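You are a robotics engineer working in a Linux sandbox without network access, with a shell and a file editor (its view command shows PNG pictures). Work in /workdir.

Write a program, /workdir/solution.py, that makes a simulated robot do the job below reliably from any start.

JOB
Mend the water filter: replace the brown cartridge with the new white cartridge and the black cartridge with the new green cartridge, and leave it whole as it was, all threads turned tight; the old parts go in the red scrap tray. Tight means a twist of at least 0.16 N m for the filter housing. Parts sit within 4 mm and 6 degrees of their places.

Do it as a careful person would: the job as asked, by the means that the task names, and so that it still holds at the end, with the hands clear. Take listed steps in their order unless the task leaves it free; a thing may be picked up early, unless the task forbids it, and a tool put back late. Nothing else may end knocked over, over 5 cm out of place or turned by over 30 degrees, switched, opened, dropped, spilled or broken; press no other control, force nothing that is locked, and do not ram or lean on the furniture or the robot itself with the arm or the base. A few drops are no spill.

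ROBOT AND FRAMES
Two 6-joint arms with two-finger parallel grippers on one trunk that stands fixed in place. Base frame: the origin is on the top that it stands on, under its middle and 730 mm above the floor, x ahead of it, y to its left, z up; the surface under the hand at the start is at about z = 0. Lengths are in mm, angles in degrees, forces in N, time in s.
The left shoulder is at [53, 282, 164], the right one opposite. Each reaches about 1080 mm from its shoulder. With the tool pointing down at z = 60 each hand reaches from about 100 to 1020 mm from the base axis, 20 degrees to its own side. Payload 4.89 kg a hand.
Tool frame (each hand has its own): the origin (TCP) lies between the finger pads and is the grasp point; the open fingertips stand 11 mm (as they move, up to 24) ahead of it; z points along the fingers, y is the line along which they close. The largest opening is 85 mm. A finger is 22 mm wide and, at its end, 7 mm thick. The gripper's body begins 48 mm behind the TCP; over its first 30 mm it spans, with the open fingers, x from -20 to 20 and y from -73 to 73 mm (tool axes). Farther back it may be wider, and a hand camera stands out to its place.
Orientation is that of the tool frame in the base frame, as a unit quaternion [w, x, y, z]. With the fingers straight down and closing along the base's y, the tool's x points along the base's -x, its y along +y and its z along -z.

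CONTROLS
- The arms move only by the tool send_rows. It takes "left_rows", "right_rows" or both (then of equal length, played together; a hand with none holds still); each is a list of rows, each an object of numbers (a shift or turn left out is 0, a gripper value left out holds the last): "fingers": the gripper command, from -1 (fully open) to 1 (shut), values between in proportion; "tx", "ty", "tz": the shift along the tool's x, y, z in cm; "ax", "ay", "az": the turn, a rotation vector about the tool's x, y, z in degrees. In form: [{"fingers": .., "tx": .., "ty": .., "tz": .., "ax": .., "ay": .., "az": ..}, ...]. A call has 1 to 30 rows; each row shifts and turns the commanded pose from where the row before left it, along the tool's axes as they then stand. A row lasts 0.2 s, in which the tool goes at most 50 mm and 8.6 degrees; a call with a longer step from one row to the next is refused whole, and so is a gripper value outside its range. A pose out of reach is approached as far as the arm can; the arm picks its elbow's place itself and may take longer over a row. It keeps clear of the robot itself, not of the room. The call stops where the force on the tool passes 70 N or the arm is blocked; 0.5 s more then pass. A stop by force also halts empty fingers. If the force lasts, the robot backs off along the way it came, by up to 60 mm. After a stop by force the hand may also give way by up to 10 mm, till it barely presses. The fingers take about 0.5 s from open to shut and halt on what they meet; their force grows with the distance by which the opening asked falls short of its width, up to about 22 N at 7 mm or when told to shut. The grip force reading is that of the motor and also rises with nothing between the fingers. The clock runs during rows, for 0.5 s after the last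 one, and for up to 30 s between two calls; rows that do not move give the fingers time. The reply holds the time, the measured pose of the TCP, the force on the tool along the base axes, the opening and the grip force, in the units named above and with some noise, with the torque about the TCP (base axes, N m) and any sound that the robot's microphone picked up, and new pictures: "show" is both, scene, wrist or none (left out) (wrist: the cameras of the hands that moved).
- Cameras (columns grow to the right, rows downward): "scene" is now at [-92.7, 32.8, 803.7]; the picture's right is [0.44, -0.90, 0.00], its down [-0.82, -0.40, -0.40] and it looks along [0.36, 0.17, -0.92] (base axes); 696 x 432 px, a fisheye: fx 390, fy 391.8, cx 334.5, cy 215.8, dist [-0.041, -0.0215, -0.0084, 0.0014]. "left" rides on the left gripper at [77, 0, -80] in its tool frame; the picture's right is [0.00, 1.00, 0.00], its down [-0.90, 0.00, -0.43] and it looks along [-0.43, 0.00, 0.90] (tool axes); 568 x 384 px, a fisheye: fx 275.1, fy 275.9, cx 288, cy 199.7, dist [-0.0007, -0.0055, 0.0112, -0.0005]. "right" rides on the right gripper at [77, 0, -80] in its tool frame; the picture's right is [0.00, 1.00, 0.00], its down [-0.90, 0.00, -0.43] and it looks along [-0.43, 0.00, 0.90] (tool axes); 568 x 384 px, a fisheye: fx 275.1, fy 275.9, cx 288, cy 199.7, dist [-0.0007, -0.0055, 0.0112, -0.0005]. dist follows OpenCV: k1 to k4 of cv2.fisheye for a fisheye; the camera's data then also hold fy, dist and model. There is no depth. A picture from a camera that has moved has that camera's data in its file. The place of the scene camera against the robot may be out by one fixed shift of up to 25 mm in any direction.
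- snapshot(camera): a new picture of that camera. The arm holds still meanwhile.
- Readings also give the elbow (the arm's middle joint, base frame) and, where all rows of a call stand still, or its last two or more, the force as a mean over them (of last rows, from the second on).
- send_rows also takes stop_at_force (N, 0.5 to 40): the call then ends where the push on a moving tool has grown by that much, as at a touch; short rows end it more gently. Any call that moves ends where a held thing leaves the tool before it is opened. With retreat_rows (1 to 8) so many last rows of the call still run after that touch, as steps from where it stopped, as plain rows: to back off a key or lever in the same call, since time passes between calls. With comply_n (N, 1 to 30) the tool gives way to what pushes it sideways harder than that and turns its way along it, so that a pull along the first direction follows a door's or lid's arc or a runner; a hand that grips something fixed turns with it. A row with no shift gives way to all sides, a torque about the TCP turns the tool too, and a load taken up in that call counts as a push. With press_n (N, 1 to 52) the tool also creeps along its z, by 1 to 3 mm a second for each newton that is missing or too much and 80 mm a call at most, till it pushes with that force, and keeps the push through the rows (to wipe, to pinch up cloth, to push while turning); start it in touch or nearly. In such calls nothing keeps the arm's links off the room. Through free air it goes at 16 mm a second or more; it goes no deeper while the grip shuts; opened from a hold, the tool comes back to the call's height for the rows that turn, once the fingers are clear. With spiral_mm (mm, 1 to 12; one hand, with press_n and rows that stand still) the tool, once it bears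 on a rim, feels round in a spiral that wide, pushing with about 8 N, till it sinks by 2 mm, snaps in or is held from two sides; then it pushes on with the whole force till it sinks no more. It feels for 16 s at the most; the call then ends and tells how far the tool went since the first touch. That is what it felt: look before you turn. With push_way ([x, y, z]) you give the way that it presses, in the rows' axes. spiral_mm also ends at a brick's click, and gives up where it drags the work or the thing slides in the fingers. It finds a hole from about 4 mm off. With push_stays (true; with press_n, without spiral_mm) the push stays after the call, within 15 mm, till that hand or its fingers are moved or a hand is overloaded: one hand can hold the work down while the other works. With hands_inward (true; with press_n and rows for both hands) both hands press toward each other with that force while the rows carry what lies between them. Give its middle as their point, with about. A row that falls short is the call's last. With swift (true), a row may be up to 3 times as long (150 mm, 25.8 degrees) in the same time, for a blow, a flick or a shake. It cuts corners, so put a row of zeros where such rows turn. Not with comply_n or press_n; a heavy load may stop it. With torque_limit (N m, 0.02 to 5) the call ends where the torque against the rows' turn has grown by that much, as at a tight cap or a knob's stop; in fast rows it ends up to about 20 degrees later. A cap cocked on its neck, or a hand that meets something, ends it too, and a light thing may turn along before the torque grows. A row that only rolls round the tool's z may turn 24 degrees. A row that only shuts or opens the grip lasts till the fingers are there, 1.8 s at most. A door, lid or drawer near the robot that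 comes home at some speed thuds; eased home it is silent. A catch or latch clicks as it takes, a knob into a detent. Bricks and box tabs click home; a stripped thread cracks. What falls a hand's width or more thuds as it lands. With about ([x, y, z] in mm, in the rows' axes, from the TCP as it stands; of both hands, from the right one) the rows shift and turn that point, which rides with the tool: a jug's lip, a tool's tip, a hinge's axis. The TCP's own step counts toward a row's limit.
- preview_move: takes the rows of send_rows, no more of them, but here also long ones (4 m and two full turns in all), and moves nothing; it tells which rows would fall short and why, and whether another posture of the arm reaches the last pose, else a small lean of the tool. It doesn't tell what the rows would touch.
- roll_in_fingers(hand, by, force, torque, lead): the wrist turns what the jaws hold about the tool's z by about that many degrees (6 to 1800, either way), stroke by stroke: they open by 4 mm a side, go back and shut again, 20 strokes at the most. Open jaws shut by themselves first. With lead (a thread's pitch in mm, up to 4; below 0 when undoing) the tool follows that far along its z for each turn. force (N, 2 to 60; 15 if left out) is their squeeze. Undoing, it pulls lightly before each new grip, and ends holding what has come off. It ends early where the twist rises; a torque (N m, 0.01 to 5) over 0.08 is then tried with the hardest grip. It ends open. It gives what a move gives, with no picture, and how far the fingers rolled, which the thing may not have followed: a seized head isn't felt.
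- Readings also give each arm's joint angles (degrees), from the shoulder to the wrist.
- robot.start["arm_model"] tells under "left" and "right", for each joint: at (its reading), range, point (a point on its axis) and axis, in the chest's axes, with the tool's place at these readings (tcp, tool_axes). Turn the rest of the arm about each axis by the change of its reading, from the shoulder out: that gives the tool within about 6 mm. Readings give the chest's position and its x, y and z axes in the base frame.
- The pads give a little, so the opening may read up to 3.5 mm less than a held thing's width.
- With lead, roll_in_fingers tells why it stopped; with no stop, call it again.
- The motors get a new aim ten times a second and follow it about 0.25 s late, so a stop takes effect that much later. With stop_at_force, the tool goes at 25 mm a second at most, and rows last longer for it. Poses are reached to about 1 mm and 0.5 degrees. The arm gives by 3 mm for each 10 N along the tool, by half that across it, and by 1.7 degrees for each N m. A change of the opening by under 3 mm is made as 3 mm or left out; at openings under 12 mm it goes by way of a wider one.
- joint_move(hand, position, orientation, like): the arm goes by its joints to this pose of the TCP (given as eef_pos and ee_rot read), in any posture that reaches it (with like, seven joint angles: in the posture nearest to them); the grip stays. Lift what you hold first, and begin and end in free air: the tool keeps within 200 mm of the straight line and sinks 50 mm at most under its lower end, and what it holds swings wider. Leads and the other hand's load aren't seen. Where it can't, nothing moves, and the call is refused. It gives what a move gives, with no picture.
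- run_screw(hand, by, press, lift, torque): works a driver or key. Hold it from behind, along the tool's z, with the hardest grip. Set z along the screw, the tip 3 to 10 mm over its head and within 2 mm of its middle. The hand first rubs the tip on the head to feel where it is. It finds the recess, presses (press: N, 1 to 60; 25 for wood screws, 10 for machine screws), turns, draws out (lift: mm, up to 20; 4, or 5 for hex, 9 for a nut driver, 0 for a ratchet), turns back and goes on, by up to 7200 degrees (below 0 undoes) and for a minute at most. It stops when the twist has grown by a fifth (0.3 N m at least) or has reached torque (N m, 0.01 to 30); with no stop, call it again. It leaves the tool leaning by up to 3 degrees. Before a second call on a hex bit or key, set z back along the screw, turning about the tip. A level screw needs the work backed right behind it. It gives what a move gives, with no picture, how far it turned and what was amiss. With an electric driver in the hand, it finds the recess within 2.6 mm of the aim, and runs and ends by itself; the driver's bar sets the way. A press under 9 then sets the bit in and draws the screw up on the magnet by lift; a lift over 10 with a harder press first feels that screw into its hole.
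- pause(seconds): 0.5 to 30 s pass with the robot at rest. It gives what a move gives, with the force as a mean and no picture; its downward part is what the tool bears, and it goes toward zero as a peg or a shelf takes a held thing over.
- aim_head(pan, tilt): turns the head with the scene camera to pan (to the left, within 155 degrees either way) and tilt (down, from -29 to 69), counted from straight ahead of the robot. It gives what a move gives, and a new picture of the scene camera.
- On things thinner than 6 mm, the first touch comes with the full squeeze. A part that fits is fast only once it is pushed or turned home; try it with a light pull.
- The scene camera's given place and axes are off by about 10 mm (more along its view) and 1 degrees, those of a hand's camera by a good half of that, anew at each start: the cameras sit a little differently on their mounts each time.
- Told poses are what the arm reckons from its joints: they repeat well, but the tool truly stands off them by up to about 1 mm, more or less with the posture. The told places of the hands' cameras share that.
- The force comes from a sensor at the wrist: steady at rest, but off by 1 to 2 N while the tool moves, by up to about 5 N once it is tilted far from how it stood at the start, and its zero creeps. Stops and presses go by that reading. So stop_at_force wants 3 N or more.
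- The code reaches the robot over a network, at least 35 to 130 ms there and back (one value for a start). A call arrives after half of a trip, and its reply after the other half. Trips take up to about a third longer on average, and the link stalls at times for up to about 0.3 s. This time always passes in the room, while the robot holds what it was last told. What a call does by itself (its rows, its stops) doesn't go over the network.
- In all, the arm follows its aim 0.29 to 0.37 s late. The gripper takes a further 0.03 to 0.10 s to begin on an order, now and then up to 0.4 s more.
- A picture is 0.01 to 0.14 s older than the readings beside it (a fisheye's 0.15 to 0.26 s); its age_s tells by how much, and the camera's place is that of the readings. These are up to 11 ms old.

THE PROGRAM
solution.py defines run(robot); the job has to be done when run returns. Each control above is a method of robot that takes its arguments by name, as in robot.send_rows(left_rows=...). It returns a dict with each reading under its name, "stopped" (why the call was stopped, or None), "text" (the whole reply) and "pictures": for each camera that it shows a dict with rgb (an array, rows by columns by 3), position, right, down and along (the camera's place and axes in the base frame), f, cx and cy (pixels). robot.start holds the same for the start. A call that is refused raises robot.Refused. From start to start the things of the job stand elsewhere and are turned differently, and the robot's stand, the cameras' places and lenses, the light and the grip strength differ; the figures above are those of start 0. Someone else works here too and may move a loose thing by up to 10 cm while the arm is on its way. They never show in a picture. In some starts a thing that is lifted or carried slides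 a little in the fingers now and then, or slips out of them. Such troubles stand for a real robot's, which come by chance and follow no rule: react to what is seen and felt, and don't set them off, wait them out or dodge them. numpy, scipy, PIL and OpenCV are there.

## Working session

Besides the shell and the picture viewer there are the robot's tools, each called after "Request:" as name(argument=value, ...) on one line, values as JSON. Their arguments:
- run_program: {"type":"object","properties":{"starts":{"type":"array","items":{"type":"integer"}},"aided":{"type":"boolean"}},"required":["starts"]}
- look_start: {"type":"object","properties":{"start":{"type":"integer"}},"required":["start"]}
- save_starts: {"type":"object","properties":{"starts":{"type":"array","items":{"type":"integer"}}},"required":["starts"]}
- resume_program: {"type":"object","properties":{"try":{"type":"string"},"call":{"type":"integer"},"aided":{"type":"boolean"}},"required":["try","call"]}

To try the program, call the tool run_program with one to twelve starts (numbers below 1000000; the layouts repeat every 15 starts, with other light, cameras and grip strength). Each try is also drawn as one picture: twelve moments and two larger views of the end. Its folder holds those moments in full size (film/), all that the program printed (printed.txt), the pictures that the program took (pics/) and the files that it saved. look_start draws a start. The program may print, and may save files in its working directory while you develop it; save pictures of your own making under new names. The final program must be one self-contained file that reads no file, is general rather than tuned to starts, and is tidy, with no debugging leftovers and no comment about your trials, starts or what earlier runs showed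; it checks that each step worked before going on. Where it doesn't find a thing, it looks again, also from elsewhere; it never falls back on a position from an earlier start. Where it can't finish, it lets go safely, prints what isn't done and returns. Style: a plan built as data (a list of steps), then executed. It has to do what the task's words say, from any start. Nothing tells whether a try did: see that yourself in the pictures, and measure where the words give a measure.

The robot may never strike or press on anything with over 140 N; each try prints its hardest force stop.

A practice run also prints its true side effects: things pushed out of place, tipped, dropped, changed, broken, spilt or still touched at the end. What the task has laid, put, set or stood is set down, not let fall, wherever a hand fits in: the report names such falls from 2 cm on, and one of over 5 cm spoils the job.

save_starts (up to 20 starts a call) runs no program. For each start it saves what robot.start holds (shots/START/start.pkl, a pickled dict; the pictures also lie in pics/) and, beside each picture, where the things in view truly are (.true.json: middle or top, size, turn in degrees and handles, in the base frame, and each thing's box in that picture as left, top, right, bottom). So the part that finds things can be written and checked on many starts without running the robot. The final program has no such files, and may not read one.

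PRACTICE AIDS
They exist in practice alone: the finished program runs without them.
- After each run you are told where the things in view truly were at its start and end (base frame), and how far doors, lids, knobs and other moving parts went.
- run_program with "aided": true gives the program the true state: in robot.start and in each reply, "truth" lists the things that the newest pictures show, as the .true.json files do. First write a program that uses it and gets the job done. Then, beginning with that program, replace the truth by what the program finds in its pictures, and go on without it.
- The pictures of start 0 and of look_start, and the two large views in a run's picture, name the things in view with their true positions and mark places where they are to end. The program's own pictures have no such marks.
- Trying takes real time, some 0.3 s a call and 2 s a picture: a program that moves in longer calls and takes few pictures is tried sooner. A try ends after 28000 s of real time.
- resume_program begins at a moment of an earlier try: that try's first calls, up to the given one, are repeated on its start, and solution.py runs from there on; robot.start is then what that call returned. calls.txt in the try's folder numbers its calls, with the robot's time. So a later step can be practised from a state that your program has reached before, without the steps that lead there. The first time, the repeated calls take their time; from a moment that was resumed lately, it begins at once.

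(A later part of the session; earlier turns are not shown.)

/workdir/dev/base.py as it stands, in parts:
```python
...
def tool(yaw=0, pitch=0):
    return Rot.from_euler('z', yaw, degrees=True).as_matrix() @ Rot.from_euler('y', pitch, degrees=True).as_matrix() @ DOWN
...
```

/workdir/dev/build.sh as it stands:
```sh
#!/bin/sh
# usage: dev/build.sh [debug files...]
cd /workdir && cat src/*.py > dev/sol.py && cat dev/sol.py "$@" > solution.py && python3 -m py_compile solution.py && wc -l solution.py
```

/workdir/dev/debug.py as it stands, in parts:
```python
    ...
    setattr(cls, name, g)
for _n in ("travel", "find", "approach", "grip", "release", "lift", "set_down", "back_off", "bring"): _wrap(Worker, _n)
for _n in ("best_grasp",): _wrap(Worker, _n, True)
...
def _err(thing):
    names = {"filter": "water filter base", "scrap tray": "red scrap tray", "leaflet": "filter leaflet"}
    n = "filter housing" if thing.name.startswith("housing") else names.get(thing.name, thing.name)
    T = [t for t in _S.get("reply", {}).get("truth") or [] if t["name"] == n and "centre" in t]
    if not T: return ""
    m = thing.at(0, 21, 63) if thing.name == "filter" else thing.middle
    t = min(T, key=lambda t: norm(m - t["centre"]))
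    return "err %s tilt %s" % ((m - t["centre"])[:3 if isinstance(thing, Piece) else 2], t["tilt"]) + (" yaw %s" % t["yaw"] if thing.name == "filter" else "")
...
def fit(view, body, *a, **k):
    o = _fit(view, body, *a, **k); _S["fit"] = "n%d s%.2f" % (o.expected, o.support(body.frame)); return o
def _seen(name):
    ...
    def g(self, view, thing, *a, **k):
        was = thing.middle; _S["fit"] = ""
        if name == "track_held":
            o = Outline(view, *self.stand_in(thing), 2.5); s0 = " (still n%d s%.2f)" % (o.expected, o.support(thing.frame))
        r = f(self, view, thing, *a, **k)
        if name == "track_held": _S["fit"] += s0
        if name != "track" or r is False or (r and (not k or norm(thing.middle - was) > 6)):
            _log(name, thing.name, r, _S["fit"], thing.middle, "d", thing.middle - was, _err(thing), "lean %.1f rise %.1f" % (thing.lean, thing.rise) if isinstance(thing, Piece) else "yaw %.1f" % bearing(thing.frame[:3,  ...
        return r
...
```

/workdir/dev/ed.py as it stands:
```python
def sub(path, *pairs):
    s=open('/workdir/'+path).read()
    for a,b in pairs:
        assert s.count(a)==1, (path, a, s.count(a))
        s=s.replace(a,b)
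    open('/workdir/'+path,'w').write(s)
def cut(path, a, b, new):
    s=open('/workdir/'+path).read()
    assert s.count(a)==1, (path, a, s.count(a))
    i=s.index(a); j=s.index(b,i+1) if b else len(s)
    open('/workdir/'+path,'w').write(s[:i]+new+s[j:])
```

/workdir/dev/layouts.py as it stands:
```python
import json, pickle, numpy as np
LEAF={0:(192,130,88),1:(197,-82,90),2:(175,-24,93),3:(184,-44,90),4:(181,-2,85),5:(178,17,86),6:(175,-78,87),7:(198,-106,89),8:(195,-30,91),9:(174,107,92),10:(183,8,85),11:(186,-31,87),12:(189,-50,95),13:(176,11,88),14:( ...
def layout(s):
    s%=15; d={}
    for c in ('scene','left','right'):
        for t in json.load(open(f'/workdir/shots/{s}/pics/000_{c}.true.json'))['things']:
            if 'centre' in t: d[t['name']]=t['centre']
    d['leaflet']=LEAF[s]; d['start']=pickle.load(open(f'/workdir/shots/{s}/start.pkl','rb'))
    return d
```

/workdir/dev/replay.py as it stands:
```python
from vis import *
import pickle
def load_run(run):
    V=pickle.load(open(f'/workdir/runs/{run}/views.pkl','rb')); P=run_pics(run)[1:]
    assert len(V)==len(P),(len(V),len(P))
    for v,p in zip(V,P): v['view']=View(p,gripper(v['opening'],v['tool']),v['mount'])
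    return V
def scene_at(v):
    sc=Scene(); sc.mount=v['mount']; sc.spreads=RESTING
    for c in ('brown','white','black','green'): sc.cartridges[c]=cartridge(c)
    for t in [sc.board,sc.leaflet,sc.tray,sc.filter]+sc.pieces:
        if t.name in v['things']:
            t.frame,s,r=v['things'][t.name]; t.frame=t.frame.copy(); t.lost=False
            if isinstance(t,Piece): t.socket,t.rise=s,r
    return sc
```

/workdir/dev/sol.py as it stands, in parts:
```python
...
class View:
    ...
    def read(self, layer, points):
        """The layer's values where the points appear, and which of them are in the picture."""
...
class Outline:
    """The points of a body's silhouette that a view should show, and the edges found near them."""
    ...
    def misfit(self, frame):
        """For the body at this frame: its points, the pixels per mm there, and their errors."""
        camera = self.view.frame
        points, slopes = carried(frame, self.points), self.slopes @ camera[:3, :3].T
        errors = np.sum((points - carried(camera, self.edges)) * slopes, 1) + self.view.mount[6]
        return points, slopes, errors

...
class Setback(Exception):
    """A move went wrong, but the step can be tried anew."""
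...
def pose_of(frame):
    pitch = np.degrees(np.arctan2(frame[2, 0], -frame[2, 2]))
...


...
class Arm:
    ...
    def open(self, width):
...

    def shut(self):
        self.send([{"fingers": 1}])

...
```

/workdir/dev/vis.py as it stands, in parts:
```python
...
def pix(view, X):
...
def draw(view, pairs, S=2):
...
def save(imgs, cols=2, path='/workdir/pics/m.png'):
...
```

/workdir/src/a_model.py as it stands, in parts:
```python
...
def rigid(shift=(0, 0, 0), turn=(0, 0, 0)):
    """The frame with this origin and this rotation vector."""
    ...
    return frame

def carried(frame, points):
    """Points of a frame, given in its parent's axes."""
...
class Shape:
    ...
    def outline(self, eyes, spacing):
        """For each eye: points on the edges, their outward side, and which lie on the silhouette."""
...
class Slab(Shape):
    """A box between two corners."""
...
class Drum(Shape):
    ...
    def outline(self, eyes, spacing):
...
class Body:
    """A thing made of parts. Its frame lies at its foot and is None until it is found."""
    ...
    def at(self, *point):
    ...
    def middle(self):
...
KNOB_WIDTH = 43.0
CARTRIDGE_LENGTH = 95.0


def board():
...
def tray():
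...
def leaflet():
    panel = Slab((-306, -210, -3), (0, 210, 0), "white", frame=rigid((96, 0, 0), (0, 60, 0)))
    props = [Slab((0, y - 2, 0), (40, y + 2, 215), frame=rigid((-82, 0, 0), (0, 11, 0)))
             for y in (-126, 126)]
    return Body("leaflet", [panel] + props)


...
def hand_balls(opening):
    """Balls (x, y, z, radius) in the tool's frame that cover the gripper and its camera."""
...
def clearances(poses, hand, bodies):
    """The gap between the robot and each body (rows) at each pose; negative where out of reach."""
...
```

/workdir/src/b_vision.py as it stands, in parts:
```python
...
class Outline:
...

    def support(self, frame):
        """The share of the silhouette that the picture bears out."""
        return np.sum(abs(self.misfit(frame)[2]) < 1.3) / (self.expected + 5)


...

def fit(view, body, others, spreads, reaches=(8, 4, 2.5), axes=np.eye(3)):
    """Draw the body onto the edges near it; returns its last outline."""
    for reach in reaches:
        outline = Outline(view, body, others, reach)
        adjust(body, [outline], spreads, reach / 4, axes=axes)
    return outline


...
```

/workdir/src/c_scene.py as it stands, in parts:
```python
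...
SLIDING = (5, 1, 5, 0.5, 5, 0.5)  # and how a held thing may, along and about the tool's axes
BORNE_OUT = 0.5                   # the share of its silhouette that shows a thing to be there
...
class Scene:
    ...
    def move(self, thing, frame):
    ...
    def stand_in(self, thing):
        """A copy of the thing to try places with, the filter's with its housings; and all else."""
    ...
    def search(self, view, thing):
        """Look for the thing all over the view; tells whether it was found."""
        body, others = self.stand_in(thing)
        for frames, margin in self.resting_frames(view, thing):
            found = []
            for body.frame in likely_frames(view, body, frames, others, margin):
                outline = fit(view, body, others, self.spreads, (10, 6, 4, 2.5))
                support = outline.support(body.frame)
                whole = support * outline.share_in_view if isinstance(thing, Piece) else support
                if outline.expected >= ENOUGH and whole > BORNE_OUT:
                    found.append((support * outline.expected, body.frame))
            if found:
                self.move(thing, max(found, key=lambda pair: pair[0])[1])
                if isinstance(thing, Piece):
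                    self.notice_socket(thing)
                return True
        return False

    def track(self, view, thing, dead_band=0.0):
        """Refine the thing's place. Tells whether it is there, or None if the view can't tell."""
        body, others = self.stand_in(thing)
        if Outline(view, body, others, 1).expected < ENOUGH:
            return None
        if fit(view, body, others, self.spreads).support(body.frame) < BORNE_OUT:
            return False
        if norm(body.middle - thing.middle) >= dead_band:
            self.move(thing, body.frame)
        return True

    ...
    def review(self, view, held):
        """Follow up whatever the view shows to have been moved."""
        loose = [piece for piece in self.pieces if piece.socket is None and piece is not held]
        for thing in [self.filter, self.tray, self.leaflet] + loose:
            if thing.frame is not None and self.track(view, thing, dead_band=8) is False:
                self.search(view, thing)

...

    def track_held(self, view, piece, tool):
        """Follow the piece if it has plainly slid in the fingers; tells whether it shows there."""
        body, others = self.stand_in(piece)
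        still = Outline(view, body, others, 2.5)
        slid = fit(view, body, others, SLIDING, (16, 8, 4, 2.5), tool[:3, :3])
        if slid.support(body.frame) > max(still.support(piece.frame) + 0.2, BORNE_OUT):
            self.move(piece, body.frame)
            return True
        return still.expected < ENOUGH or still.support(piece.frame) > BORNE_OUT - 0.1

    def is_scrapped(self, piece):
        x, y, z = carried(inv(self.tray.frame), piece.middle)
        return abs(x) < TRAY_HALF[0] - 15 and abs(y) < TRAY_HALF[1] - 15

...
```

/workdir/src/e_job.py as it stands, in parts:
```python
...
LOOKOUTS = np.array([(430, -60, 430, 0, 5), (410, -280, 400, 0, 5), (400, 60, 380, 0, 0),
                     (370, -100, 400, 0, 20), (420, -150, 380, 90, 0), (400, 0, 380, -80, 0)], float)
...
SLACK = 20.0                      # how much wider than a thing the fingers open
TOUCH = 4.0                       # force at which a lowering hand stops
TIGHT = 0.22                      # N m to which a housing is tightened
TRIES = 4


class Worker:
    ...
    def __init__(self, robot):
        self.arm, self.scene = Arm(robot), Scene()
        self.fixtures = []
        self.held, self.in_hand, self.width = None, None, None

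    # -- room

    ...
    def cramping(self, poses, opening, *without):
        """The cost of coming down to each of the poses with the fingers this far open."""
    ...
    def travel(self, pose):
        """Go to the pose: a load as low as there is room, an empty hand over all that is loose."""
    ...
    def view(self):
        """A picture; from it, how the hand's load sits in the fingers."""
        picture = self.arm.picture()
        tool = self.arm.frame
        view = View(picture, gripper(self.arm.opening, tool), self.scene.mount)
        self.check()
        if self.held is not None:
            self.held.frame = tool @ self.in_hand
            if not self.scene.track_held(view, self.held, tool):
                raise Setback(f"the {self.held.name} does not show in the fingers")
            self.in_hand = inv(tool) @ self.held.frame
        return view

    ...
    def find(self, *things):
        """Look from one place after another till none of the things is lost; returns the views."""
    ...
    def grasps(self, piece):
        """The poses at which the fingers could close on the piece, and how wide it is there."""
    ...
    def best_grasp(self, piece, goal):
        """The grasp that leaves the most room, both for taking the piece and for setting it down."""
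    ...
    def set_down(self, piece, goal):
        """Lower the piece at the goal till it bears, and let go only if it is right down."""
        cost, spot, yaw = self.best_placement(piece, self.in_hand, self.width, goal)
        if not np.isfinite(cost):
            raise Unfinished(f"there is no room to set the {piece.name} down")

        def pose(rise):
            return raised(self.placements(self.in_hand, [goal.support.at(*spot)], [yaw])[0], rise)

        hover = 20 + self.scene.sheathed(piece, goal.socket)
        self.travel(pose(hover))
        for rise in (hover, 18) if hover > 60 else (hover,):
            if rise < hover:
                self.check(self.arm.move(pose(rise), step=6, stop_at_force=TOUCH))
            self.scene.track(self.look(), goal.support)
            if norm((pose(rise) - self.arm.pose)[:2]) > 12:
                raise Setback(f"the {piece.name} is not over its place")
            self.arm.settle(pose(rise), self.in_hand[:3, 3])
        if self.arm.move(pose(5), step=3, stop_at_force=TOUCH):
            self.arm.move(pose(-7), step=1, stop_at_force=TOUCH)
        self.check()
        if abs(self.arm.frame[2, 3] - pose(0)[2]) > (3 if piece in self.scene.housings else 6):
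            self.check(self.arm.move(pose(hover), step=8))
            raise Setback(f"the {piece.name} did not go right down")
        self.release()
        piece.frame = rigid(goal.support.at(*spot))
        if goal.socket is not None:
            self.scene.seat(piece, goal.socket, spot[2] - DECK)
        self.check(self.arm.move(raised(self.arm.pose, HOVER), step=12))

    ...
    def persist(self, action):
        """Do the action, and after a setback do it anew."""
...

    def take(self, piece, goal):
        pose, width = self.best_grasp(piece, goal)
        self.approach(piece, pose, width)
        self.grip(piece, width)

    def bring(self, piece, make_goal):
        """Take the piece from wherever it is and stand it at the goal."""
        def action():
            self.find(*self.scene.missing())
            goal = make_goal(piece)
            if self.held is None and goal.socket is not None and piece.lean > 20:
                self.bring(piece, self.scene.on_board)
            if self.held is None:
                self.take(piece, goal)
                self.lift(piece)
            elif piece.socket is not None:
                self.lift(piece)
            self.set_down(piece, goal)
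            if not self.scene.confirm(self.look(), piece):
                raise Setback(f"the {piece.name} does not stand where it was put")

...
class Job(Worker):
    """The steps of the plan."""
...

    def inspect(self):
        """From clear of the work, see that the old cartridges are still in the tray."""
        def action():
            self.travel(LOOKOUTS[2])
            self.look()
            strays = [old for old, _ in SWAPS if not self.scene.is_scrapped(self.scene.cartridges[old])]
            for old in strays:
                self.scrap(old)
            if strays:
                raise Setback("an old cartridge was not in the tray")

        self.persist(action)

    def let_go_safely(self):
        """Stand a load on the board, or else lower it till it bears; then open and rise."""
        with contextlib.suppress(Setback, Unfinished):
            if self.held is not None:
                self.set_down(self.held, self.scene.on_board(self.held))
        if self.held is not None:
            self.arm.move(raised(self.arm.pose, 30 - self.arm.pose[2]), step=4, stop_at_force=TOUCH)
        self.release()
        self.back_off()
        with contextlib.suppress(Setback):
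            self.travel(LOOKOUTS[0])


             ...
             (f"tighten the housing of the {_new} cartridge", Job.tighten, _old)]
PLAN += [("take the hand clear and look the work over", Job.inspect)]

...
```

View /workdir/pics/m.png

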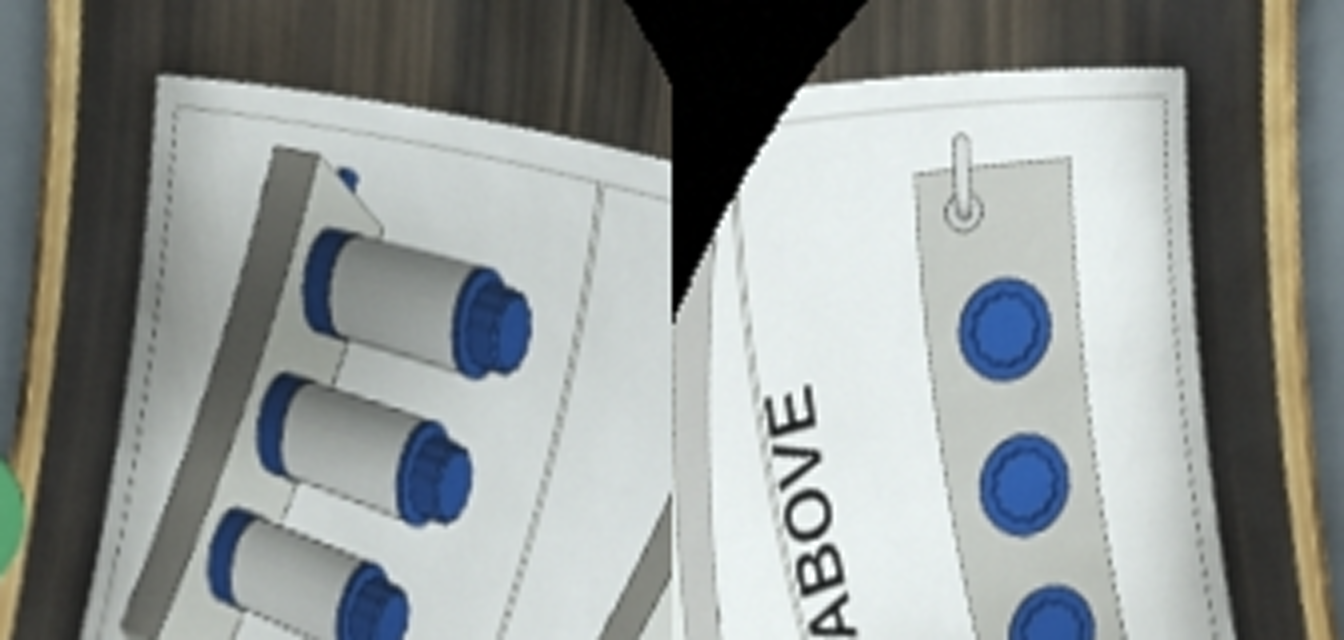

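```bash
cd /workdir/dev && cat > t_leaf.py <<'E'
from replay import *
from layouts import layout
for run in ('013_start1','014_start2','014_start3','014_start7'):
    V=load_run(run); T=layout(int(run.split('start')[1]))['leaflet']
    k=[i for i,v in enumerate(V) if 'board' in v['things']][0]
    print(run,T,[(t['centre'],t['size'],t['yaw']) for v in V[:2] for t in v['truth'] if 'leaflet' in t['name']])
    sc=scene_at(V[k]); L=sc.leaflet; L.frame=rigid((*T[:2],0),(0,0,T[2]-90))
    for v in V[:k]:
        v['view'].mount=sc.mount
        b,o=sc.stand_in(L); O=Outline(v['view'],b,o,12); P,S,E=O.misfit(b.frame); mm=E/norm(S,axis=1)
        out=[]
        for nm,sel in (('R',O.points[:,1]<-209),('L',O.points[:,1]>209),('front',(abs(O.points[:,1])<205)&(O.points[:,2]<10))):
            key=O.points[sel][:,1 if nm=='front' else 2]; i=np.argsort(key); m=mm[sel][i]
            out.append(nm+str(m[np.linspace(0,len(m)-1,min(4,len(m))).astype(int)].round(1)))
        print('   ',pose_of(v['tool']).round(),*out)
E
python3 t_leaf.py
```

```text
013_start1 (197, -82, 90) [([197.0, -82.0, 133.0], [420.0, 193.0, 265.0], 90.0), ([197.0, -82.0, 133.0], [420.0, 193.0, 265.0], 90.0)]
    [430. -60. 430.  -0.   5.] R[-1.8 -3.  -2.9 -2.4] L[-2.5 -2.7 -3.3 -3.7] front[ 1.2  0.5 -0.9 -2.4]
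    [478. 104. 240. -90.   0.] R[-2.6 -3.1] L[-0.4 -8.9  1.7  0.8] front[ 1.2  0.4 -0.2 -0.1]
    [409.  35. 240.  -0.  -0.] R[-2.4 -3.2 -3.1 -3.3] L[-2.1 -2.2 -2.4 -2.5] front[ 1.1  0.1 -1.  -2.2]
    [478. -35. 240.  90.  -0.] R[] L[-2.6 -2.8 -3.3 -3.4] front[3.5 2.3 0.9 0. ]
    [ 549.   28.  240. -185.   -0.] R[-3.5 -4.6 -4.1] L[-0.6 -1.1 -0.8 -0.8] front[]
014_start2 (175, -24, 93) [([175.0, -24.0, 133.0], [420.0, 193.0, 265.0], 93.0), ([175.0, -24.0, 133.0], [420.0, 193.0, 265.0], 93.0)]
    [430. -60. 430.  -0.   5.] R[ 0.6 -0.8 -0.2 -0.4] L[-3.8 -4.1 -4.7 -5.1] front[ 2.8  2.2  0.3 -0.7]
    [476.  98. 240. -90.   0.] R[] L[-2.2 -2.  -2.2 -2.3] front[2.2 1.6 1.  0.2]
    [406.  28. 240.   0.  -0.] R[ 0.5 -1.2 -1.1 -1. ] L[-3.9 -3.9 -4.2 -4.5] front[ 4.   2.2  0.9 -0.3]
    [476. -41. 240.  90.  -0.] R[ 0.9 -1.  -0.6  9.8] L[] front[4.9 3.4 2.4 0.4]
    [ 546.   23.  240. -185.   -0.] R[-0.9] L[-3.1 -3.4 -3.2 -3.4] front[ 2.   1.3 -1.  -1.5]
014_start3 (184, -44, 90) [([184.0, -44.0, 133.0], [420.0, 193.0, 265.0], 90.0), ([184.0, -44.0, 133.0], [420.0, 193.0, 265.0], 90.0)]
    [430. -60. 430.  -0.   5.] R[-5.9 -6.2 -6.8 -6.8] L[2.6 1.1 1.5 1.5] front[-2.1 -0.6  2.   3.5]
    [470.  -2. 240. -90.   0.] R[] L[1.8 1.7 1.7 2.2] front[0.3 1.6 2.6 4.2]
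    [400. -72. 240.  -0.  -0.] R[-7.  -7.1 -7.2 -7.2] L[0.6 0.4 0.5 0.7] front[-3.2 -1.1  1.2  2.8]
    [ 470. -142.  239.   90.    0.] R[-4.5 -4.9 -4.9 -5.1] L[] front[-0.5  0.7  1.1  2.1]
    [ 540.  -78.  240. -185.    0.] R[] L[] front[0.6 1.1 2.5 2.8]
014_start7 (198, -106, 89) [([198.0, -106.0, 133.0], [420.0, 193.0, 265.0], 89.0), ([198.0, -106.0, 133.0], [420.0, 193.0, 265.0], 89.0)]
    [430. -60. 430.  -0.   5.] R[-2.  -1.8 -2.  -2.3] L[-4.3 -5.2 -4.5 -4.5] front[-2.  -1.1 -0.   0.2]
    [479.   8. 240. -90.   0.] R[] L[-3.9 -3.8 -3.4 -2.9] front[-0.   0.2  0.6  1.3]
    [409. -62. 240.  -0.   0.] R[-2.7 -2.7 -2.8 -3. ] L[-4.  -4.8 -4.5 -4.3] front[-1.5 -0.6 -0.2  1.2]
    [ 479. -132.  240.   90.   -0.] R[-0.2 -0.8 -0.6 -0.6] L[] front[1.1 1.  1.1 1.6]
    [ 548.  -68.  240. -185.   -0.] R[] L[-5.1 -4.6 -4.4] front[]
```

```bash
cd /workdir/dev && cat > e1.py <<'E'
from ed import *
sub('src/a_model.py',
('''CARTRIDGE_LENGTH = 95.0
''','''CARTRIDGE_LENGTH = 95.0
LEAFLET_HALF = 213.0              # half the width of the leaflet's leaning panel
'''),
('''    panel = Slab((-306, -210, -3), (0, 210, 0), "white", frame=rigid((96, 0, 0), (0, 60, 0)))
''','''    panel = Slab((-308, -LEAFLET_HALF, -3), (0, LEAFLET_HALF, 0), "white",
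                 frame=rigid((96, 0, 0), (0, 60, 0)))
'''))
sub('src/b_vision.py',
('''    def support(self, frame):
        """The share of the silhouette that the picture bears out."""
        return np.sum(abs(self.misfit(frame)[2]) < 1.3) / (self.expected + 5)
''','''    def matches(self, frame):
        """How many points of the silhouette the picture bears out."""
        return np.sum(abs(self.misfit(frame)[2]) < 1.3)

    def support(self, frame):
        return self.matches(frame) / (self.expected + 5)
'''),
('reaches=(8, 4, 2.5)','reaches=(10, 6, 4, 2.5)'))
sub('src/c_scene.py',
('fit(view, body, others, self.spreads, (10, 6, 4, 2.5))','fit(view, body, others, self.spreads)'),
('''        """Refine the thing's place. Tells whether it is there, or None if the view can't tell."""
''','''        """Refine the thing's place, unless it shows fewer pixels off than the dead band.

        Tells whether it is there, or None if the view can't tell.
        """
'''),
('''        if fit(view, body, others, self.spreads).support(body.frame) < BORNE_OUT:
            return False
        if norm(body.middle - thing.middle) >= dead_band:
''','''        outline = fit(view, body, others, self.spreads)
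        if outline.support(body.frame) < BORNE_OUT:
            return False
        if np.percentile(abs(outline.misfit(thing.frame)[2]), 90) >= dead_band:
'''),
('dead_band=8) is False','dead_band=5) is False'),
("x, y, z = carried(inv(self.tray.frame), piece.middle)","x, y, _ = carried(inv(self.tray.frame), piece.middle)"))
cut('src/c_scene.py','    def track_held','    def is_scrapped','''    def track_held(self, view, piece, tool):
        """Follow the piece if it has plainly slid in the fingers."""
        body, others = self.stand_in(piece)
        still = Outline(view, body, others, 2.5)
        slid = fit(view, body, others, SLIDING, (16, 8, 4, 2.5), tool[:3, :3])
        if (slid.matches(body.frame) >= still.matches(piece.frame) + 15
                and slid.support(body.frame) > max(still.support(piece.frame), 0.4) + 0.2):
            self.move(piece, body.frame)

''')
sub('src/e_job.py',
('TRIES = 4\n','ROOM = 12.0                       # least gap that the arm should keep from the leaflet\nTRIES = 5\n'),
('''        self.held, self.in_hand, self.width = None, None, None
''','''        self.held, self.in_hand, self.width = None, None, None
        self.leaflet_shift = 0.0
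'''),
('''            if not self.scene.track_held(view, self.held, tool):
                raise Setback(f"the {self.held.name} does not show in the fingers")
''','''            self.scene.track_held(view, self.held, tool)
'''),
('''        if abs(self.arm.frame[2, 3] - pose(0)[2]) > (3 if piece in self.scene.housings else 6):
''','''        allowed = 20 if goal.socket is None else 3.5 if piece in self.scene.housings else 6
        if abs(self.arm.frame[2, 3] - pose(0)[2]) > allowed:
'''),
('''    def take(self, piece, goal):
        pose, width = self.best_grasp(piece, goal)
''','''    def slide_leaflet(self, by):
        """Push the leaflet to the left by so much, with the shut fingers on its panel's edge."""
        stand, side = self.scene.leaflet, -np.sign(by)
        start = stand.at(32, side * (LEAFLET_HALF + 40), 110)
        poses = np.array([(*start, yaw, pitch) for yaw in (-15, 0, 15, 30) for pitch in (30, 45)])
        costs = self.cramping(poses, 0)
        if not np.isfinite(costs.min()):
            raise Setback("there is no room to push the leaflet")
        pose, way = poses[costs.argmin()], np.r_[-side * stand.frame[:3, 1], 0, 0]
        self.arm.shut()
        self.travel(pose)
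        self.arm.move(pose + (abs(by) + 28) * way, step=4, stop_at_force=3 * TOUCH)
        before, pushed = stand.middle, max((self.arm.pose - pose) @ way - 28, 0)
        stand.frame, stand.lost = rigid(pushed * way[:3]) @ stand.frame, True
        self.leaflet_shift += pushed * way[1]
        self.arm.move(self.arm.pose - 28 * way, step=10)
        self.arm.open(40)
        self.travel(LOOKOUTS[3])
        self.find(stand)
        self.leaflet_shift += stand.middle[1] - before[1] - pushed * way[1]

    def make_room(self, piece):
        """Slide the leaflet aside if the upper arm would brush it on reaching for the piece."""
        stand = self.scene.leaflet
        poses, width = self.grasps(piece)
        poses = poses[np.isfinite(self.cramping(poses, width + SLACK, piece, stand))]
        for shift in range(0, 121, 20) if len(poses) else ():
            aside = Body(stand.name, stand.parts, rigid((0, shift, 0)) @ stand.frame)
            if clearances(poses, hand_balls(width + SLACK), [aside])[0].max() >= ROOM:
                return self.slide_leaflet(shift + 20) if shift else None

    def take(self, piece, goal):
        self.make_room(piece)
        pose, width = self.best_grasp(piece, goal)
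'''),
('''            if self.held is None and goal.socket is not None and piece.lean > 20:
                self.bring(piece, self.scene.on_board)
''','''            if goal.socket is not None and (self.held is not None or piece.lean > 20):
                self.bring(piece, self.scene.on_board)
'''),
('''    def inspect(self):
''','''    def restore_leaflet(self):
        def action():
            self.find(self.scene.leaflet)
            if abs(self.leaflet_shift) > 15:
                self.slide_leaflet(-self.leaflet_shift)
            if abs(self.leaflet_shift) > 15:
                raise Setback("the leaflet is not back in its place")

        self.persist(action)

    def inspect(self):
'''),
('''        with contextlib.suppress(Setback):
            self.travel(LOOKOUTS[0])
''','''        with contextlib.suppress(Setback, Unfinished):
            self.restore_leaflet()
            self.travel(LOOKOUTS[0])
'''),
('''PLAN += [("take the hand''','''PLAN += [("put the leaflet back if it was slid aside", Job.restore_leaflet),
         ("take the hand'''))
sub('dev/debug.py',('"back_off", "bring")','"back_off", "bring", "slide_leaflet")'),
('''    m = thing.at(0, 21, 63)''','''    if thing.name == "leaflet": return "err %s yaw %s" % ((thing.middle - T[0]["centre"])[:2], T[0]["yaw"])
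    m = thing.at(0, 21, 63)'''),
('''(not k or norm(thing.middle - was) > 6)''','''(not k or norm(thing.middle - was) > 0)'''))
E
python3 e1.py && ./build.sh dev/debug.py && python3 t_vis.py 0 6 14 | cut -c1-200
```

```text
1603 solution.py
0 ['filter True 0.6s', 'leaflet True 0.3s'] calib True [-0.05  3.96 -0.48 -0.17 -0.07  0.14 -0.33] 0.5s filter [0.26 0.29 0.  ] -0.28
    scrap tray True 0.4s [ 1.97 -0.07] -0.2 - 99:0.93(2.0) 69:0.91(2.0) 94:0.91(2.4) - 105:0.90(2.4) - 108:0.94(2.6) -
    leaflet True 0.5s [-0.78  3.66] -2.2 - 75:0.94(3.7) 83:0.93(2.8) - 47:0.91(1.7) 35:0.88(7.0) 43:0.90(4.7) 38:0.88(3.1) 46:0.87(4.7)
    board True 0.9s [0.79 0.22] -0.4 51:0.86(2.7) 46:0.86(0.8) - 45:0.86(2.3) 27:0.84(1.2) 55:0.87(1.8) - 34:0.84(1.1) 41:0.85(2.7)
    white cartridge True 0.6s [-1.75 -0.21] 0.0 107:0.88(0.7) 75:0.90(1.8) - 80:0.86(1.6) - 84:0.89(1.7) - - 90:0.83(0.6)
    green cartridge True 0.6s [-0.94  0.25] 0.0 124:0.91(1.5) 95:0.87(1.0) 92:0.89(1.0) 120:0.89(1.0) 44:0.86(1.2) 116:0.92(0.6) 82:0.88(1.0) 103:0.93(0.7) 109:0.84(1.4)
    filter 218:0.88(2.1) 267:0.87(0.4) 257:0.89(0.1) 320:0.90(0.6) 262:0.92(0.3) 281:0.85(0.7) 269:0.93(0.4) 318:0.87(0.3) 178:0.78(1.5)
    colours [177. 140. 104.] [58. 61. 72.] [146. 103. 127.]
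6 ['filter True 0.5s', 'leaflet True 0.3s'] calib True [ 3.1  -0.47  2.12  0.65  0.26  0.18 -0.47] 0.5s filter [-0.08  0.05  0.  ] 0.16
    scrap tray True 0.4s [-0.54  0.13] 0.2 75:0.93(1.2) 100:0.93(0.6) 75:0.76(2.9) 95:0.91(1.4) - 105:0.90(1.5) 43:0.78(3.5) 104:0.94(0.6) -
    leaflet True 0.5s [-1.17  0.12] -2.5 58:0.92(0.6) 75:0.94(1.2) 84:0.93(20.7) - 47:0.47(11.4) 27:0.89(21.1) 40:0.48(14.6) 34:0.89(19.6) 50:0.43(5.1)
    board True 0.9s [1.28 0.3 ] 0.0 54:0.83(0.7) 48:0.85(1.3) - 48:0.83(0.6) 46:0.80(1.4) 57:0.85(0.8) 26:0.77(1.2) 40:0.74(2.2) 44:0.82(1.5)
    white cartridge True 0.7s [0.93 0.24] -0.0 86:0.71(1.0) 77:0.83(1.0) 37:0.74(0.9) 54:0.76(1.7) 28:0.64(2.4) 88:0.80(0.8) - 35:0.72(0.9) 88:0.80(0.8)
    green cartridge True 0.6s [0.22 1.32] 0.0 87:0.89(0.4) 55:0.87(1.3) - 30:0.80(0.9) 93:0.92(1.1) 88:0.87(0.6) 131:0.85(1.0) 102:0.87(0.9) 99:0.88(0.4)
    filter 241:0.78(0.6) 263:0.80(0.3) 267:0.72(0.5) 332:0.72(0.1) 269:0.81(0.0) 288:0.73(0.2) 291:0.80(0.1) 322:0.72(0.1) 208:0.68(0.8)
    colours [139. 101.  74.] [78. 74. 72.] [171. 100. 118.]
14 ['filter True 0.6s', 'leaflet True 0.3s'] calib True [ 0.75 -0.93 16.38  0.18  0.25  0.01 -0.45] 0.5s filter [0.56 0.64 0.  ] 0.08
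    scrap tray True 0.5s [0.42 1.88] -0.1 37:0.84(1.2) 100:0.90(1.9) 75:0.90(0.8) 81:0.87(0.6) - 101:0.88(1.7) 63:0.87(4.0) 97:0.92(1.0) -
    leaflet True 0.5s [-0.37  1.21] 5.2 - 74:0.94(1.3) 83:0.94(1.0) - 50:0.91(1.0) 25:0.83(3.2) 38:0.88(1.4) 32:0.86(1.2) 56:0.82(1.6)
    board True 1.0s [1.05 0.77] -0.0 56:0.87(1.1) 52:0.86(1.3) - 47:0.83(1.3) 45:0.84(1.5) 55:0.85(0.8) 36:0.88(2.9) 28:0.85(1.4) 46:0.82(2.2)
    white cartridge True 0.7s [0.56 0.49] 0.0 - 98:0.85(0.7) 95:0.83(1.1) 144:0.85(0.9) 91:0.69(0.9) 137:0.84(0.9) 149:0.89(0.7) 56:0.89(0.7) 101:0.80(1.5)
    green cartridge True 0.6s [0.85 0.62] 0.0 98:0.90(1.2) 80:0.93(1.1) - 81:0.90(1.6) 51:0.88(1.6) 90:0.88(1.3) - - 90:0.89(1.9)
    filter 237:0.82(1.1) 267:0.85(1.0) 279:0.87(1.1) 352:0.87(1.0) 262:0.91(0.7) 290:0.86(0.6) 289:0.89(0.7) 339:0.84(0.9) 221:0.84(0.9)
    colours [101.  79.  64.] [54. 56. 65.] [118.  80. 106.]
```

```bash
cd /workdir/dev && python3 - <<'E'
from ed import *
sub('src/e_job.py',('''        self.arm.open(40)
''',''))
E
./build.sh dev/debug.py; cd ..; wc -l src/*
```

```text
1602 solution.py
  414 src/a_model.py
  199 src/b_vision.py
  249 src/c_scene.py
  149 src/d_arm.py
  503 src/e_job.py
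 1514 total
```

Request:
run_program(starts=[6,3,2], aided=true)

```text
start 6: the program ran to its end; ended at 537 s after 299 calls; force stops 0; side effects: none; picture: runs/016_start6/film.png
truly, at the start (base frame, mm): white cartridge middle [516.0, -449.0, 60.0], turned -37.0 degrees; green cartridge middle [612.0, -255.0, 60.0], turned -143.0 degrees; pink cartridge middle [475.0, 25.0, 96.0], turned 90.0 degrees; filter housing middle [475.0, -155.0, 111.0], turned 90.0 degrees; filter housing middle [475.0, -65.0, 111.0], turned 90.0 degrees; filter housing middle [475.0, 25.0, 111.0], turned 90.0 degrees; brown cartridge middle [475.0, -155.0, 96.0], turned 90.0 degrees; black cartridge middle [475.0, -65.0, 96.0], turned 90.0 degrees; purifier scrap top [475.0, 270.0, 16.0], turned 90.0 degrees; red scrap tray middle [475.0, 270.0, 30.0], turned 90.0 degrees; water filter base middle [475.0, -44.0, 75.0], turned 90.0 degrees; grey board middle [475.0, -45.0, 10.0], turned 90.0 degrees; filter leaflet middle [175.0, -78.0, 133.0], turned 87.0 degrees
truly, at the end (base frame, mm): white cartridge middle [473.0, -155.0, 96.0], turned -142.0 degrees; green cartridge middle [612.0, -255.0, 60.0], turned -143.0 degrees; pink cartridge middle [474.0, 25.0, 96.0], turned 90.0 degrees; filter housing middle [473.0, -155.0, 111.0], turned -143.0 degrees; filter housing middle [463.0, -336.0, 75.0], turned -171.0 degrees; filter housing middle [474.0, 25.0, 111.0], turned 90.0 degrees; brown cartridge middle [434.0, 258.0, 64.0], turned 84.0 degrees; black cartridge middle [473.0, -65.0, 96.0], turned 90.0 degrees; purifier scrap top [475.0, 270.0, 16.0], turned 90.0 degrees; water filter base middle [474.0, -44.0, 75.0], turned 90.0 degrees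; grey board middle [475.0, -45.0, 10.0], turned 90.0 degrees; filter leaflet middle [171.0, -77.0, 133.0], turned 87.0 degrees
Trying again: the black cartridge is not where it was
Trying again: the black cartridge is not where it was
Trying again: the black cartridge is not where it was
Trying again: the black cartridge is not where it was
Trying again: the black cartridge is not where it was
Could not put the black cartridge in the scrap tray: the black cartridge is not where it was.
Not done: put the black cartridge in the scrap tray; fit the green cartridge; put the housing over the green cartridge; tighten the housing of the green cartridge; put the leaflet back if it was slid aside; take the hand clear and look the work over.

start 3: the program ran to its end; ended at 656 s after 399 calls; force stops 0; side effects: none; picture: runs/016_start3/film.png
truly, at the start (base frame, mm): white cartridge middle [616.0, -319.0, 60.0], turned 36.0 degrees; green cartridge middle [380.0, -140.0, 60.0], turned 139.0 degrees; pink cartridge middle [475.0, 25.0, 96.0], turned 90.0 degrees; filter housing middle [475.0, -155.0, 111.0], turned 90.0 degrees; filter housing middle [475.0, -65.0, 111.0], turned 90.0 degrees; filter housing middle [475.0, 25.0, 111.0], turned 90.0 degrees; brown cartridge middle [475.0, -155.0, 96.0], turned 90.0 degrees; black cartridge middle [475.0, -65.0, 96.0], turned 90.0 degrees; purifier scrap top [475.0, 270.0, 16.0], turned 90.0 degrees; red scrap tray middle [475.0, 270.0, 30.0], turned 90.0 degrees; water filter base middle [475.0, -44.0, 75.0], turned 90.0 degrees; grey board middle [475.0, -45.0, 10.0], turned 90.0 degrees; filter leaflet middle [184.0, -44.0, 133.0], turned 90.0 degrees
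truly, at the end (base frame, mm): white cartridge middle [472.0, -156.0, 96.0], turned 95.0 degrees; green cartridge middle [473.0, -65.0, 96.0], turned 124.0 degrees; pink cartridge middle [474.0, 25.0, 96.0], turned 90.0 degrees; filter housing middle [472.0, -155.0, 111.0], turned -161.0 degrees; filter housing middle [473.0, -65.0, 111.0], turned -158.0 degrees; filter housing middle [474.0, 25.0, 111.0], turned 89.0 degrees; brown cartridge middle [462.0, 257.0, 64.0], turned 89.0 degrees; black cartridge middle [540.0, 230.0, 64.0], turned -30.0 degrees; purifier scrap top [475.0, 270.0, 16.0], turned 90.0 degrees; water filter base middle [473.0, -44.0, 75.0], turned 89.0 degrees; filter leaflet middle [184.0, -44.0, 133.0], turned 89.0 degrees; grey board middle [475.0, -45.0, 10.0], turned 90.0 degrees; red scrap tray middle [475.0, 270.0, 30.0], turned 90.0 degrees
Trying again: the black cartridge is not where it was
Trying again: the black cartridge is not where it was
The filter is mended.

start 2: the program ran to its end; ended at 627 s after 373 calls; force stops 0; side effects: none; picture: runs/016_start2/film.png
truly, at the start (base frame, mm): white cartridge middle [609.0, -250.0, 60.0], turned -162.0 degrees; green cartridge middle [460.0, -279.0, 60.0], turned -134.0 degrees; pink cartridge middle [475.0, 125.0, 96.0], turned 90.0 degrees; filter housing middle [475.0, -55.0, 111.0], turned 90.0 degrees; filter housing middle [475.0, 35.0, 111.0], turned 90.0 degrees; filter housing middle [475.0, 125.0, 111.0], turned 90.0 degrees; brown cartridge middle [475.0, -55.0, 96.0], turned 90.0 degrees; black cartridge middle [475.0, 35.0, 96.0], turned 90.0 degrees; purifier scrap top [475.0, 370.0, 16.0], turned 90.0 degrees; red scrap tray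 middle [475.0, 370.0, 30.0], turned 90.0 degrees; water filter base middle [475.0, 56.0, 75.0], turned 90.0 degrees; grey board middle [475.0, 55.0, 10.0], turned 90.0 degrees; filter leaflet middle [175.0, -24.0, 133.0], turned 93.0 degrees
truly, at the end (base frame, mm): white cartridge middle [475.0, -56.0, 96.0], turned 17.0 degrees; green cartridge middle [475.0, 34.0, 96.0], turned -179.0 degrees; pink cartridge middle [476.0, 124.0, 96.0], turned 90.0 degrees; filter housing middle [475.0, -56.0, 111.0], turned -142.0 degrees; filter housing middle [475.0, 34.0, 111.0], turned -145.0 degrees; filter housing middle [475.0, 124.0, 111.0], turned 90.0 degrees; brown cartridge middle [435.0, 355.0, 64.0], turned 165.0 degrees; black cartridge middle [516.0, 327.0, 64.0], turned 165.0 degrees; purifier scrap top [475.0, 370.0, 16.0], turned 90.0 degrees; water filter base middle [475.0, 56.0, 75.0], turned 90.0 degrees; filter leaflet middle [175.0, -24.0, 133.0], turned 93.0 degrees; grey board middle [475.0, 55.0, 10.0], turned 90.0 degrees
The filter is mended.
```

```bash
cd /workdir && ls runs | tail -4 && for s in 6 3 2; do echo "--- $s"; grep -E "confirm black|search black" runs/016_start$s/log.txt | cut -c1-170; done; echo; grep -A22 "SLIDE_LEAFLET" runs/016_start6/log.txt | cut -c1-190
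```

```text
015_start6
016_start2
016_start3
016_start6
--- 6
    confirm black cartridge False n140 s0.43 [473.8 -65.1  95.5] d [0.8 0.2 0. ] err [ 0.8 -0.1 -0.5] tilt 0 lean 0.0 rise 0.0
    confirm black cartridge False n144 s0.38 [473.4 -65.3  95.5] d [0.9 0.4 0. ] err [ 0.4 -0.3 -0.5] tilt 0 lean 0.0 rise 0.0
    confirm black cartridge False n142 s0.39 [473.1 -65.8  95.5] d [ 0.8 -0.6  0. ] err [ 0.1 -0.8 -0.5] tilt 0 lean 0.0 rise 0.0
    confirm black cartridge False n142 s0.48 [473.1 -65.5  95.5] d [0.9 0.1 0. ] err [ 0.1 -0.5 -0.5] tilt 0 lean 0.0 rise 0.0
    confirm black cartridge False n144 s0.44 [473.4 -65.8  95.5] d [ 1.3 -0.5  0. ] err [ 0.4 -0.8 -0.5] tilt 0 lean 0.0 rise 0.0
--- 3
    confirm black cartridge False n146 s0.42 [473.8 -65.4  95.5] d [-0. -0.  0.] err [ 0.8 -0.4 -0.5] tilt 0 lean 0.0 rise 0.0
    confirm black cartridge False n144 s0.50 [473.  -65.8  95.5] d [0.3 0.  0. ] err [ 0.  -0.8 -0.5] tilt 0 lean 0.0 rise 0.0
    confirm black cartridge True n146 s0.50 [472.1 -64.1  98.9] d [-0.8  1.6  3.4] err [-0.9  0.9  2.9] tilt 0 lean 0.0 rise 3.4
    confirm black cartridge True n137 s0.58 [472.6 -65.8  95.9] d [ 0.5 -1.7 -3. ] err [-0.4 -0.8 -0.1] tilt 0 lean 0.0 rise 0.4
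  confirm black cartridge True n167 s0.70 [540.7 229.9  63.5] d [-1.2  1.   0. ] err [ 0.7  0.9 -0.5] tilt 0 lean 0.0 rise -32.0
--- 2
    confirm black cartridge True n144 s0.51 [474.4  34.3  96.7] d [-1.   0.   1.2] err [-0.6  0.3  0.7] tilt 0 lean 0.0 rise 1.2
    confirm black cartridge True n130 s0.59 [474.1  35.1  95.7] d [-0.3  0.8 -1. ] err [-0.9  1.1 -0.3] tilt 0 lean 0.0 rise 0.2
  confirm black cartridge True n169 s0.63 [514.7 325.8  63.5] d [ 0.5 -1.3  0. ] err [-1.3 -1.2 -0.5] tilt 0 lean 0.0 rise -32.0

  SLIDE_LEAFLET 80
    > t160.7 1  [ 434.   257.2  150.5 -240.     0.3] F [0.7 0.2 0.5] T -0.020 w 0.0  
    TRAVEL [ 198.  -335.2  110.    15.    45. ]
      > t166.4 19  [ 198.7 -335.3  180.    15.2   45.2] F [ 0.1  1.2 -0.4] T 0.160 w 0.0  
      > t167.5 2  [ 198.8 -336.3  109.8   15.    45.3] F [0.6 1.1 0. ] T 0.150 w 0.0  
    > t173.9 28 {'stop_at_force': 12.0} [ 203.2 -228.   110.5   15.2   45.1] F [ 0.7 -1.   0.5] T 0.060 w 0.0  
    > t175.2 3  [ 201.1 -255.2  110.1   15.    45.1] F [0.3 1.1 0.1] T 0.160 w 0.0  
    TRAVEL [ 370. -100.  400.    0.   20.]
      > t176.3 2  [ 202.2 -255.5  180.    15.    44.9] F [ 0.6  1.2 -0.3] T 0.140 w 0.0  
      > t179.1 10  [ 371.1 -100.1  399.6   -0.1   20. ] F [-0.1 -0.3  0.2] T 0.000 w 0.0  
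    FIND leaflet
      > t181.1 picture [ 371.2 -100.2  399.5   -0.1   20.1]
      search View leaflet -> True cpu 0.5
  best_grasp white cartridge Goal -> ([ 520.  -448.1   91.    30.    30. ], 38) cpu 0.1
  APPROACH white cartridge [ 520.  -448.1   91.    30.    30. ] 38
    > t183.0 1  [ 371.2 -100.2  399.5   -0.1   20.1] F [-0.3 -0.3  0.2] T 0.000 w 58.1  
    TRAVEL [ 520.  -448.1  146.    30.    30. ]
      > t186.3 13  [ 521.7 -448.6  179.8   30.    30.2] F [0.9 0.6 0. ] T 0.040 w 58.1  
    > t188.4 picture [ 521.1 -448.1  146.3   30.    30.2]
    track white cartridge True n98 s0.75 [ 517.1 -449.2   59.5] d [-2.9 -1.1  0. ] err [ 1.1 -0.2 -0.5] tilt 0 lean 0.0 rise -36.0
    confirm white cartridge True n98 s0.75 [ 517.1 -449.2   59.5] d [-0. -0.  0.] err [ 1.1 -0.2 -0.5] tilt 0 lean 0.0 rise -36.0
    > t195.2 10 {'stop_at_force': 4.0} [ 517.2 -449.1   90.4   30.    30.2] F [0.6 1.  0.5] T 0.060 w 58.1  
    > t196.3 picture [ 517.1 -449.1   90.3   30.    30.2]
--
  SLIDE_LEAFLET -76.4
    > t515.1 1  [471.8 -65.8 230.4 -74.9  15.1] F [0.8 0.7 0.1] T 0.030 w 0.0  
    TRAVEL [207.1 247.4 110.   30.   30. ]
      > t518.9 15  [206.2 247.5 180.8  30.1  29.9] F [ 0.4  0.7 -0.1] T 0.030 w 0.0  
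    > t526.1 27 {'stop_at_force': 12.0} [204.7 143.9 110.2  30.   30. ] F [0.6 2.1 0.3] T 0.040 w 0.0  
    > t527.5 3  [205.3 171.  110.2  30.1  30.1] F [ 0.9  1.1 -0.4] T 0.040 w 0.0  
    TRAVEL [ 370. -100.  400.    0.   20.]
      > t531.9 12  [370.1 -99.3 400.5  -0.1  19.9] F [ 0.5  0.1 -0.3] T 0.010 w 0.0  
    FIND leaflet
      > t534.0 picture [370.4 -99.3 400.5  -0.1  19.9]
      search View leaflet -> True cpu 0.5
  TRAVEL [430. -60. 430.   0.   5.]
    > t535.8 3  [430.1 -59.6 430.3  -0.1   5.3] F [0.1 0.3 0.6] T -0.010 w 0.0  
END cpu 30
```

View /workdir/runs/016_start6/film.png

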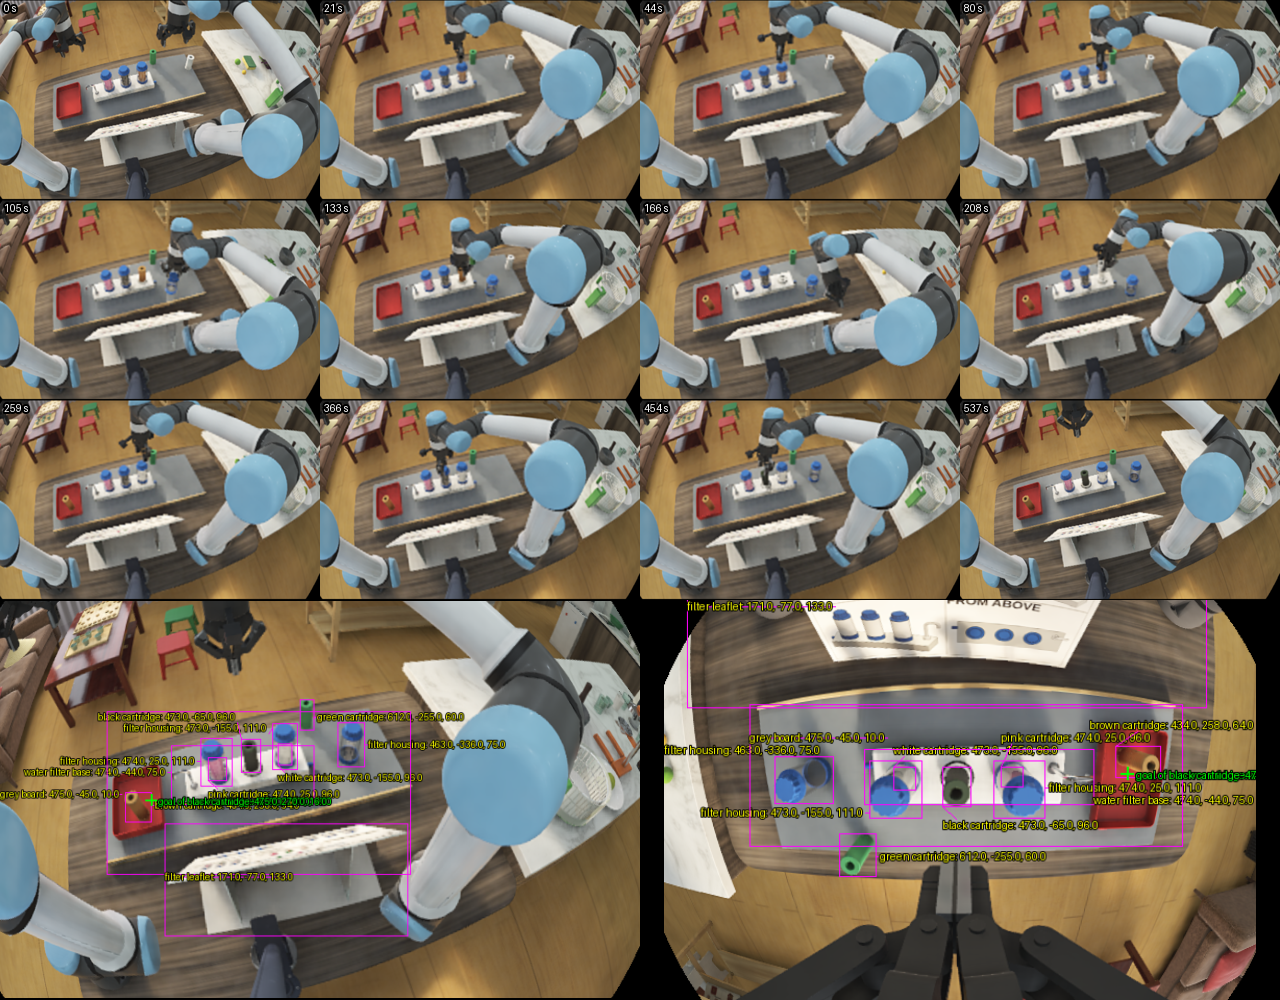

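```bash
cd /workdir/dev && grep -B3 "confirm black" ../runs/016_start6/log.txt | grep picture | head -2; grep -B3 "confirm black" ../runs/016_start3/log.txt | grep picture; cat > t_black.py <<'E'
from replay import *
import re
ims=[]
for run in ('016_start6','016_start3','016_start2'):
    V=load_run(run); L=open(f'/workdir/runs/{run}/log.txt').read().split('\n'); ts=[]; t=None
    for l in L:
        m=re.search(r'> t([\d.]+) picture',l)
        if m: t=float(m[1])
        if 'confirm black' in l: ts.append(t)
    for t in (ts[:1] if run=='016_start6' else ts[-3:] if run=='016_start3' else ts[:2]):
        v=[v for v in V if abs(v['t']-t)<0.06][0]; sc=scene_at(v); c=sc.cartridges['black']; b,o=sc.stand_in(c)
        O=fit(v['view'],b,o,(3,3,4,0,0,0)); u=pix(v['view'],b.middle); x,y=(u*3).astype(int)
        im=np.pad(draw(v['view'],[(b,o)],3),((300,300),(300,300),(0,0)))
        ims.append((255*(im[y+50:y+550,x+100:x+500]/255)**0.6).astype(np.uint8))
save(ims,3)
E
python3 t_black.py
```

```text
    > t436.7 picture [ 472.3  -65.3  181.4 -254.9   15. ]
    > t455.0 picture [471.2 -65.6 182.6 -75.   14.9]
    > t413.1 picture [ 465.5  -63.3  182.2 -255.2   15. ]
    > t430.8 picture [472.  -66.3 182.3 -74.8  15.1]
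    > t439.5 picture [472.4 -66.1 182.2 -74.8  15.1]
    > t444.5 picture [471.1 -64.1 131.1 -74.8  15.1]
  > t475.8 picture [ 542.   228.6  149.5 -194.9   14.9]
```

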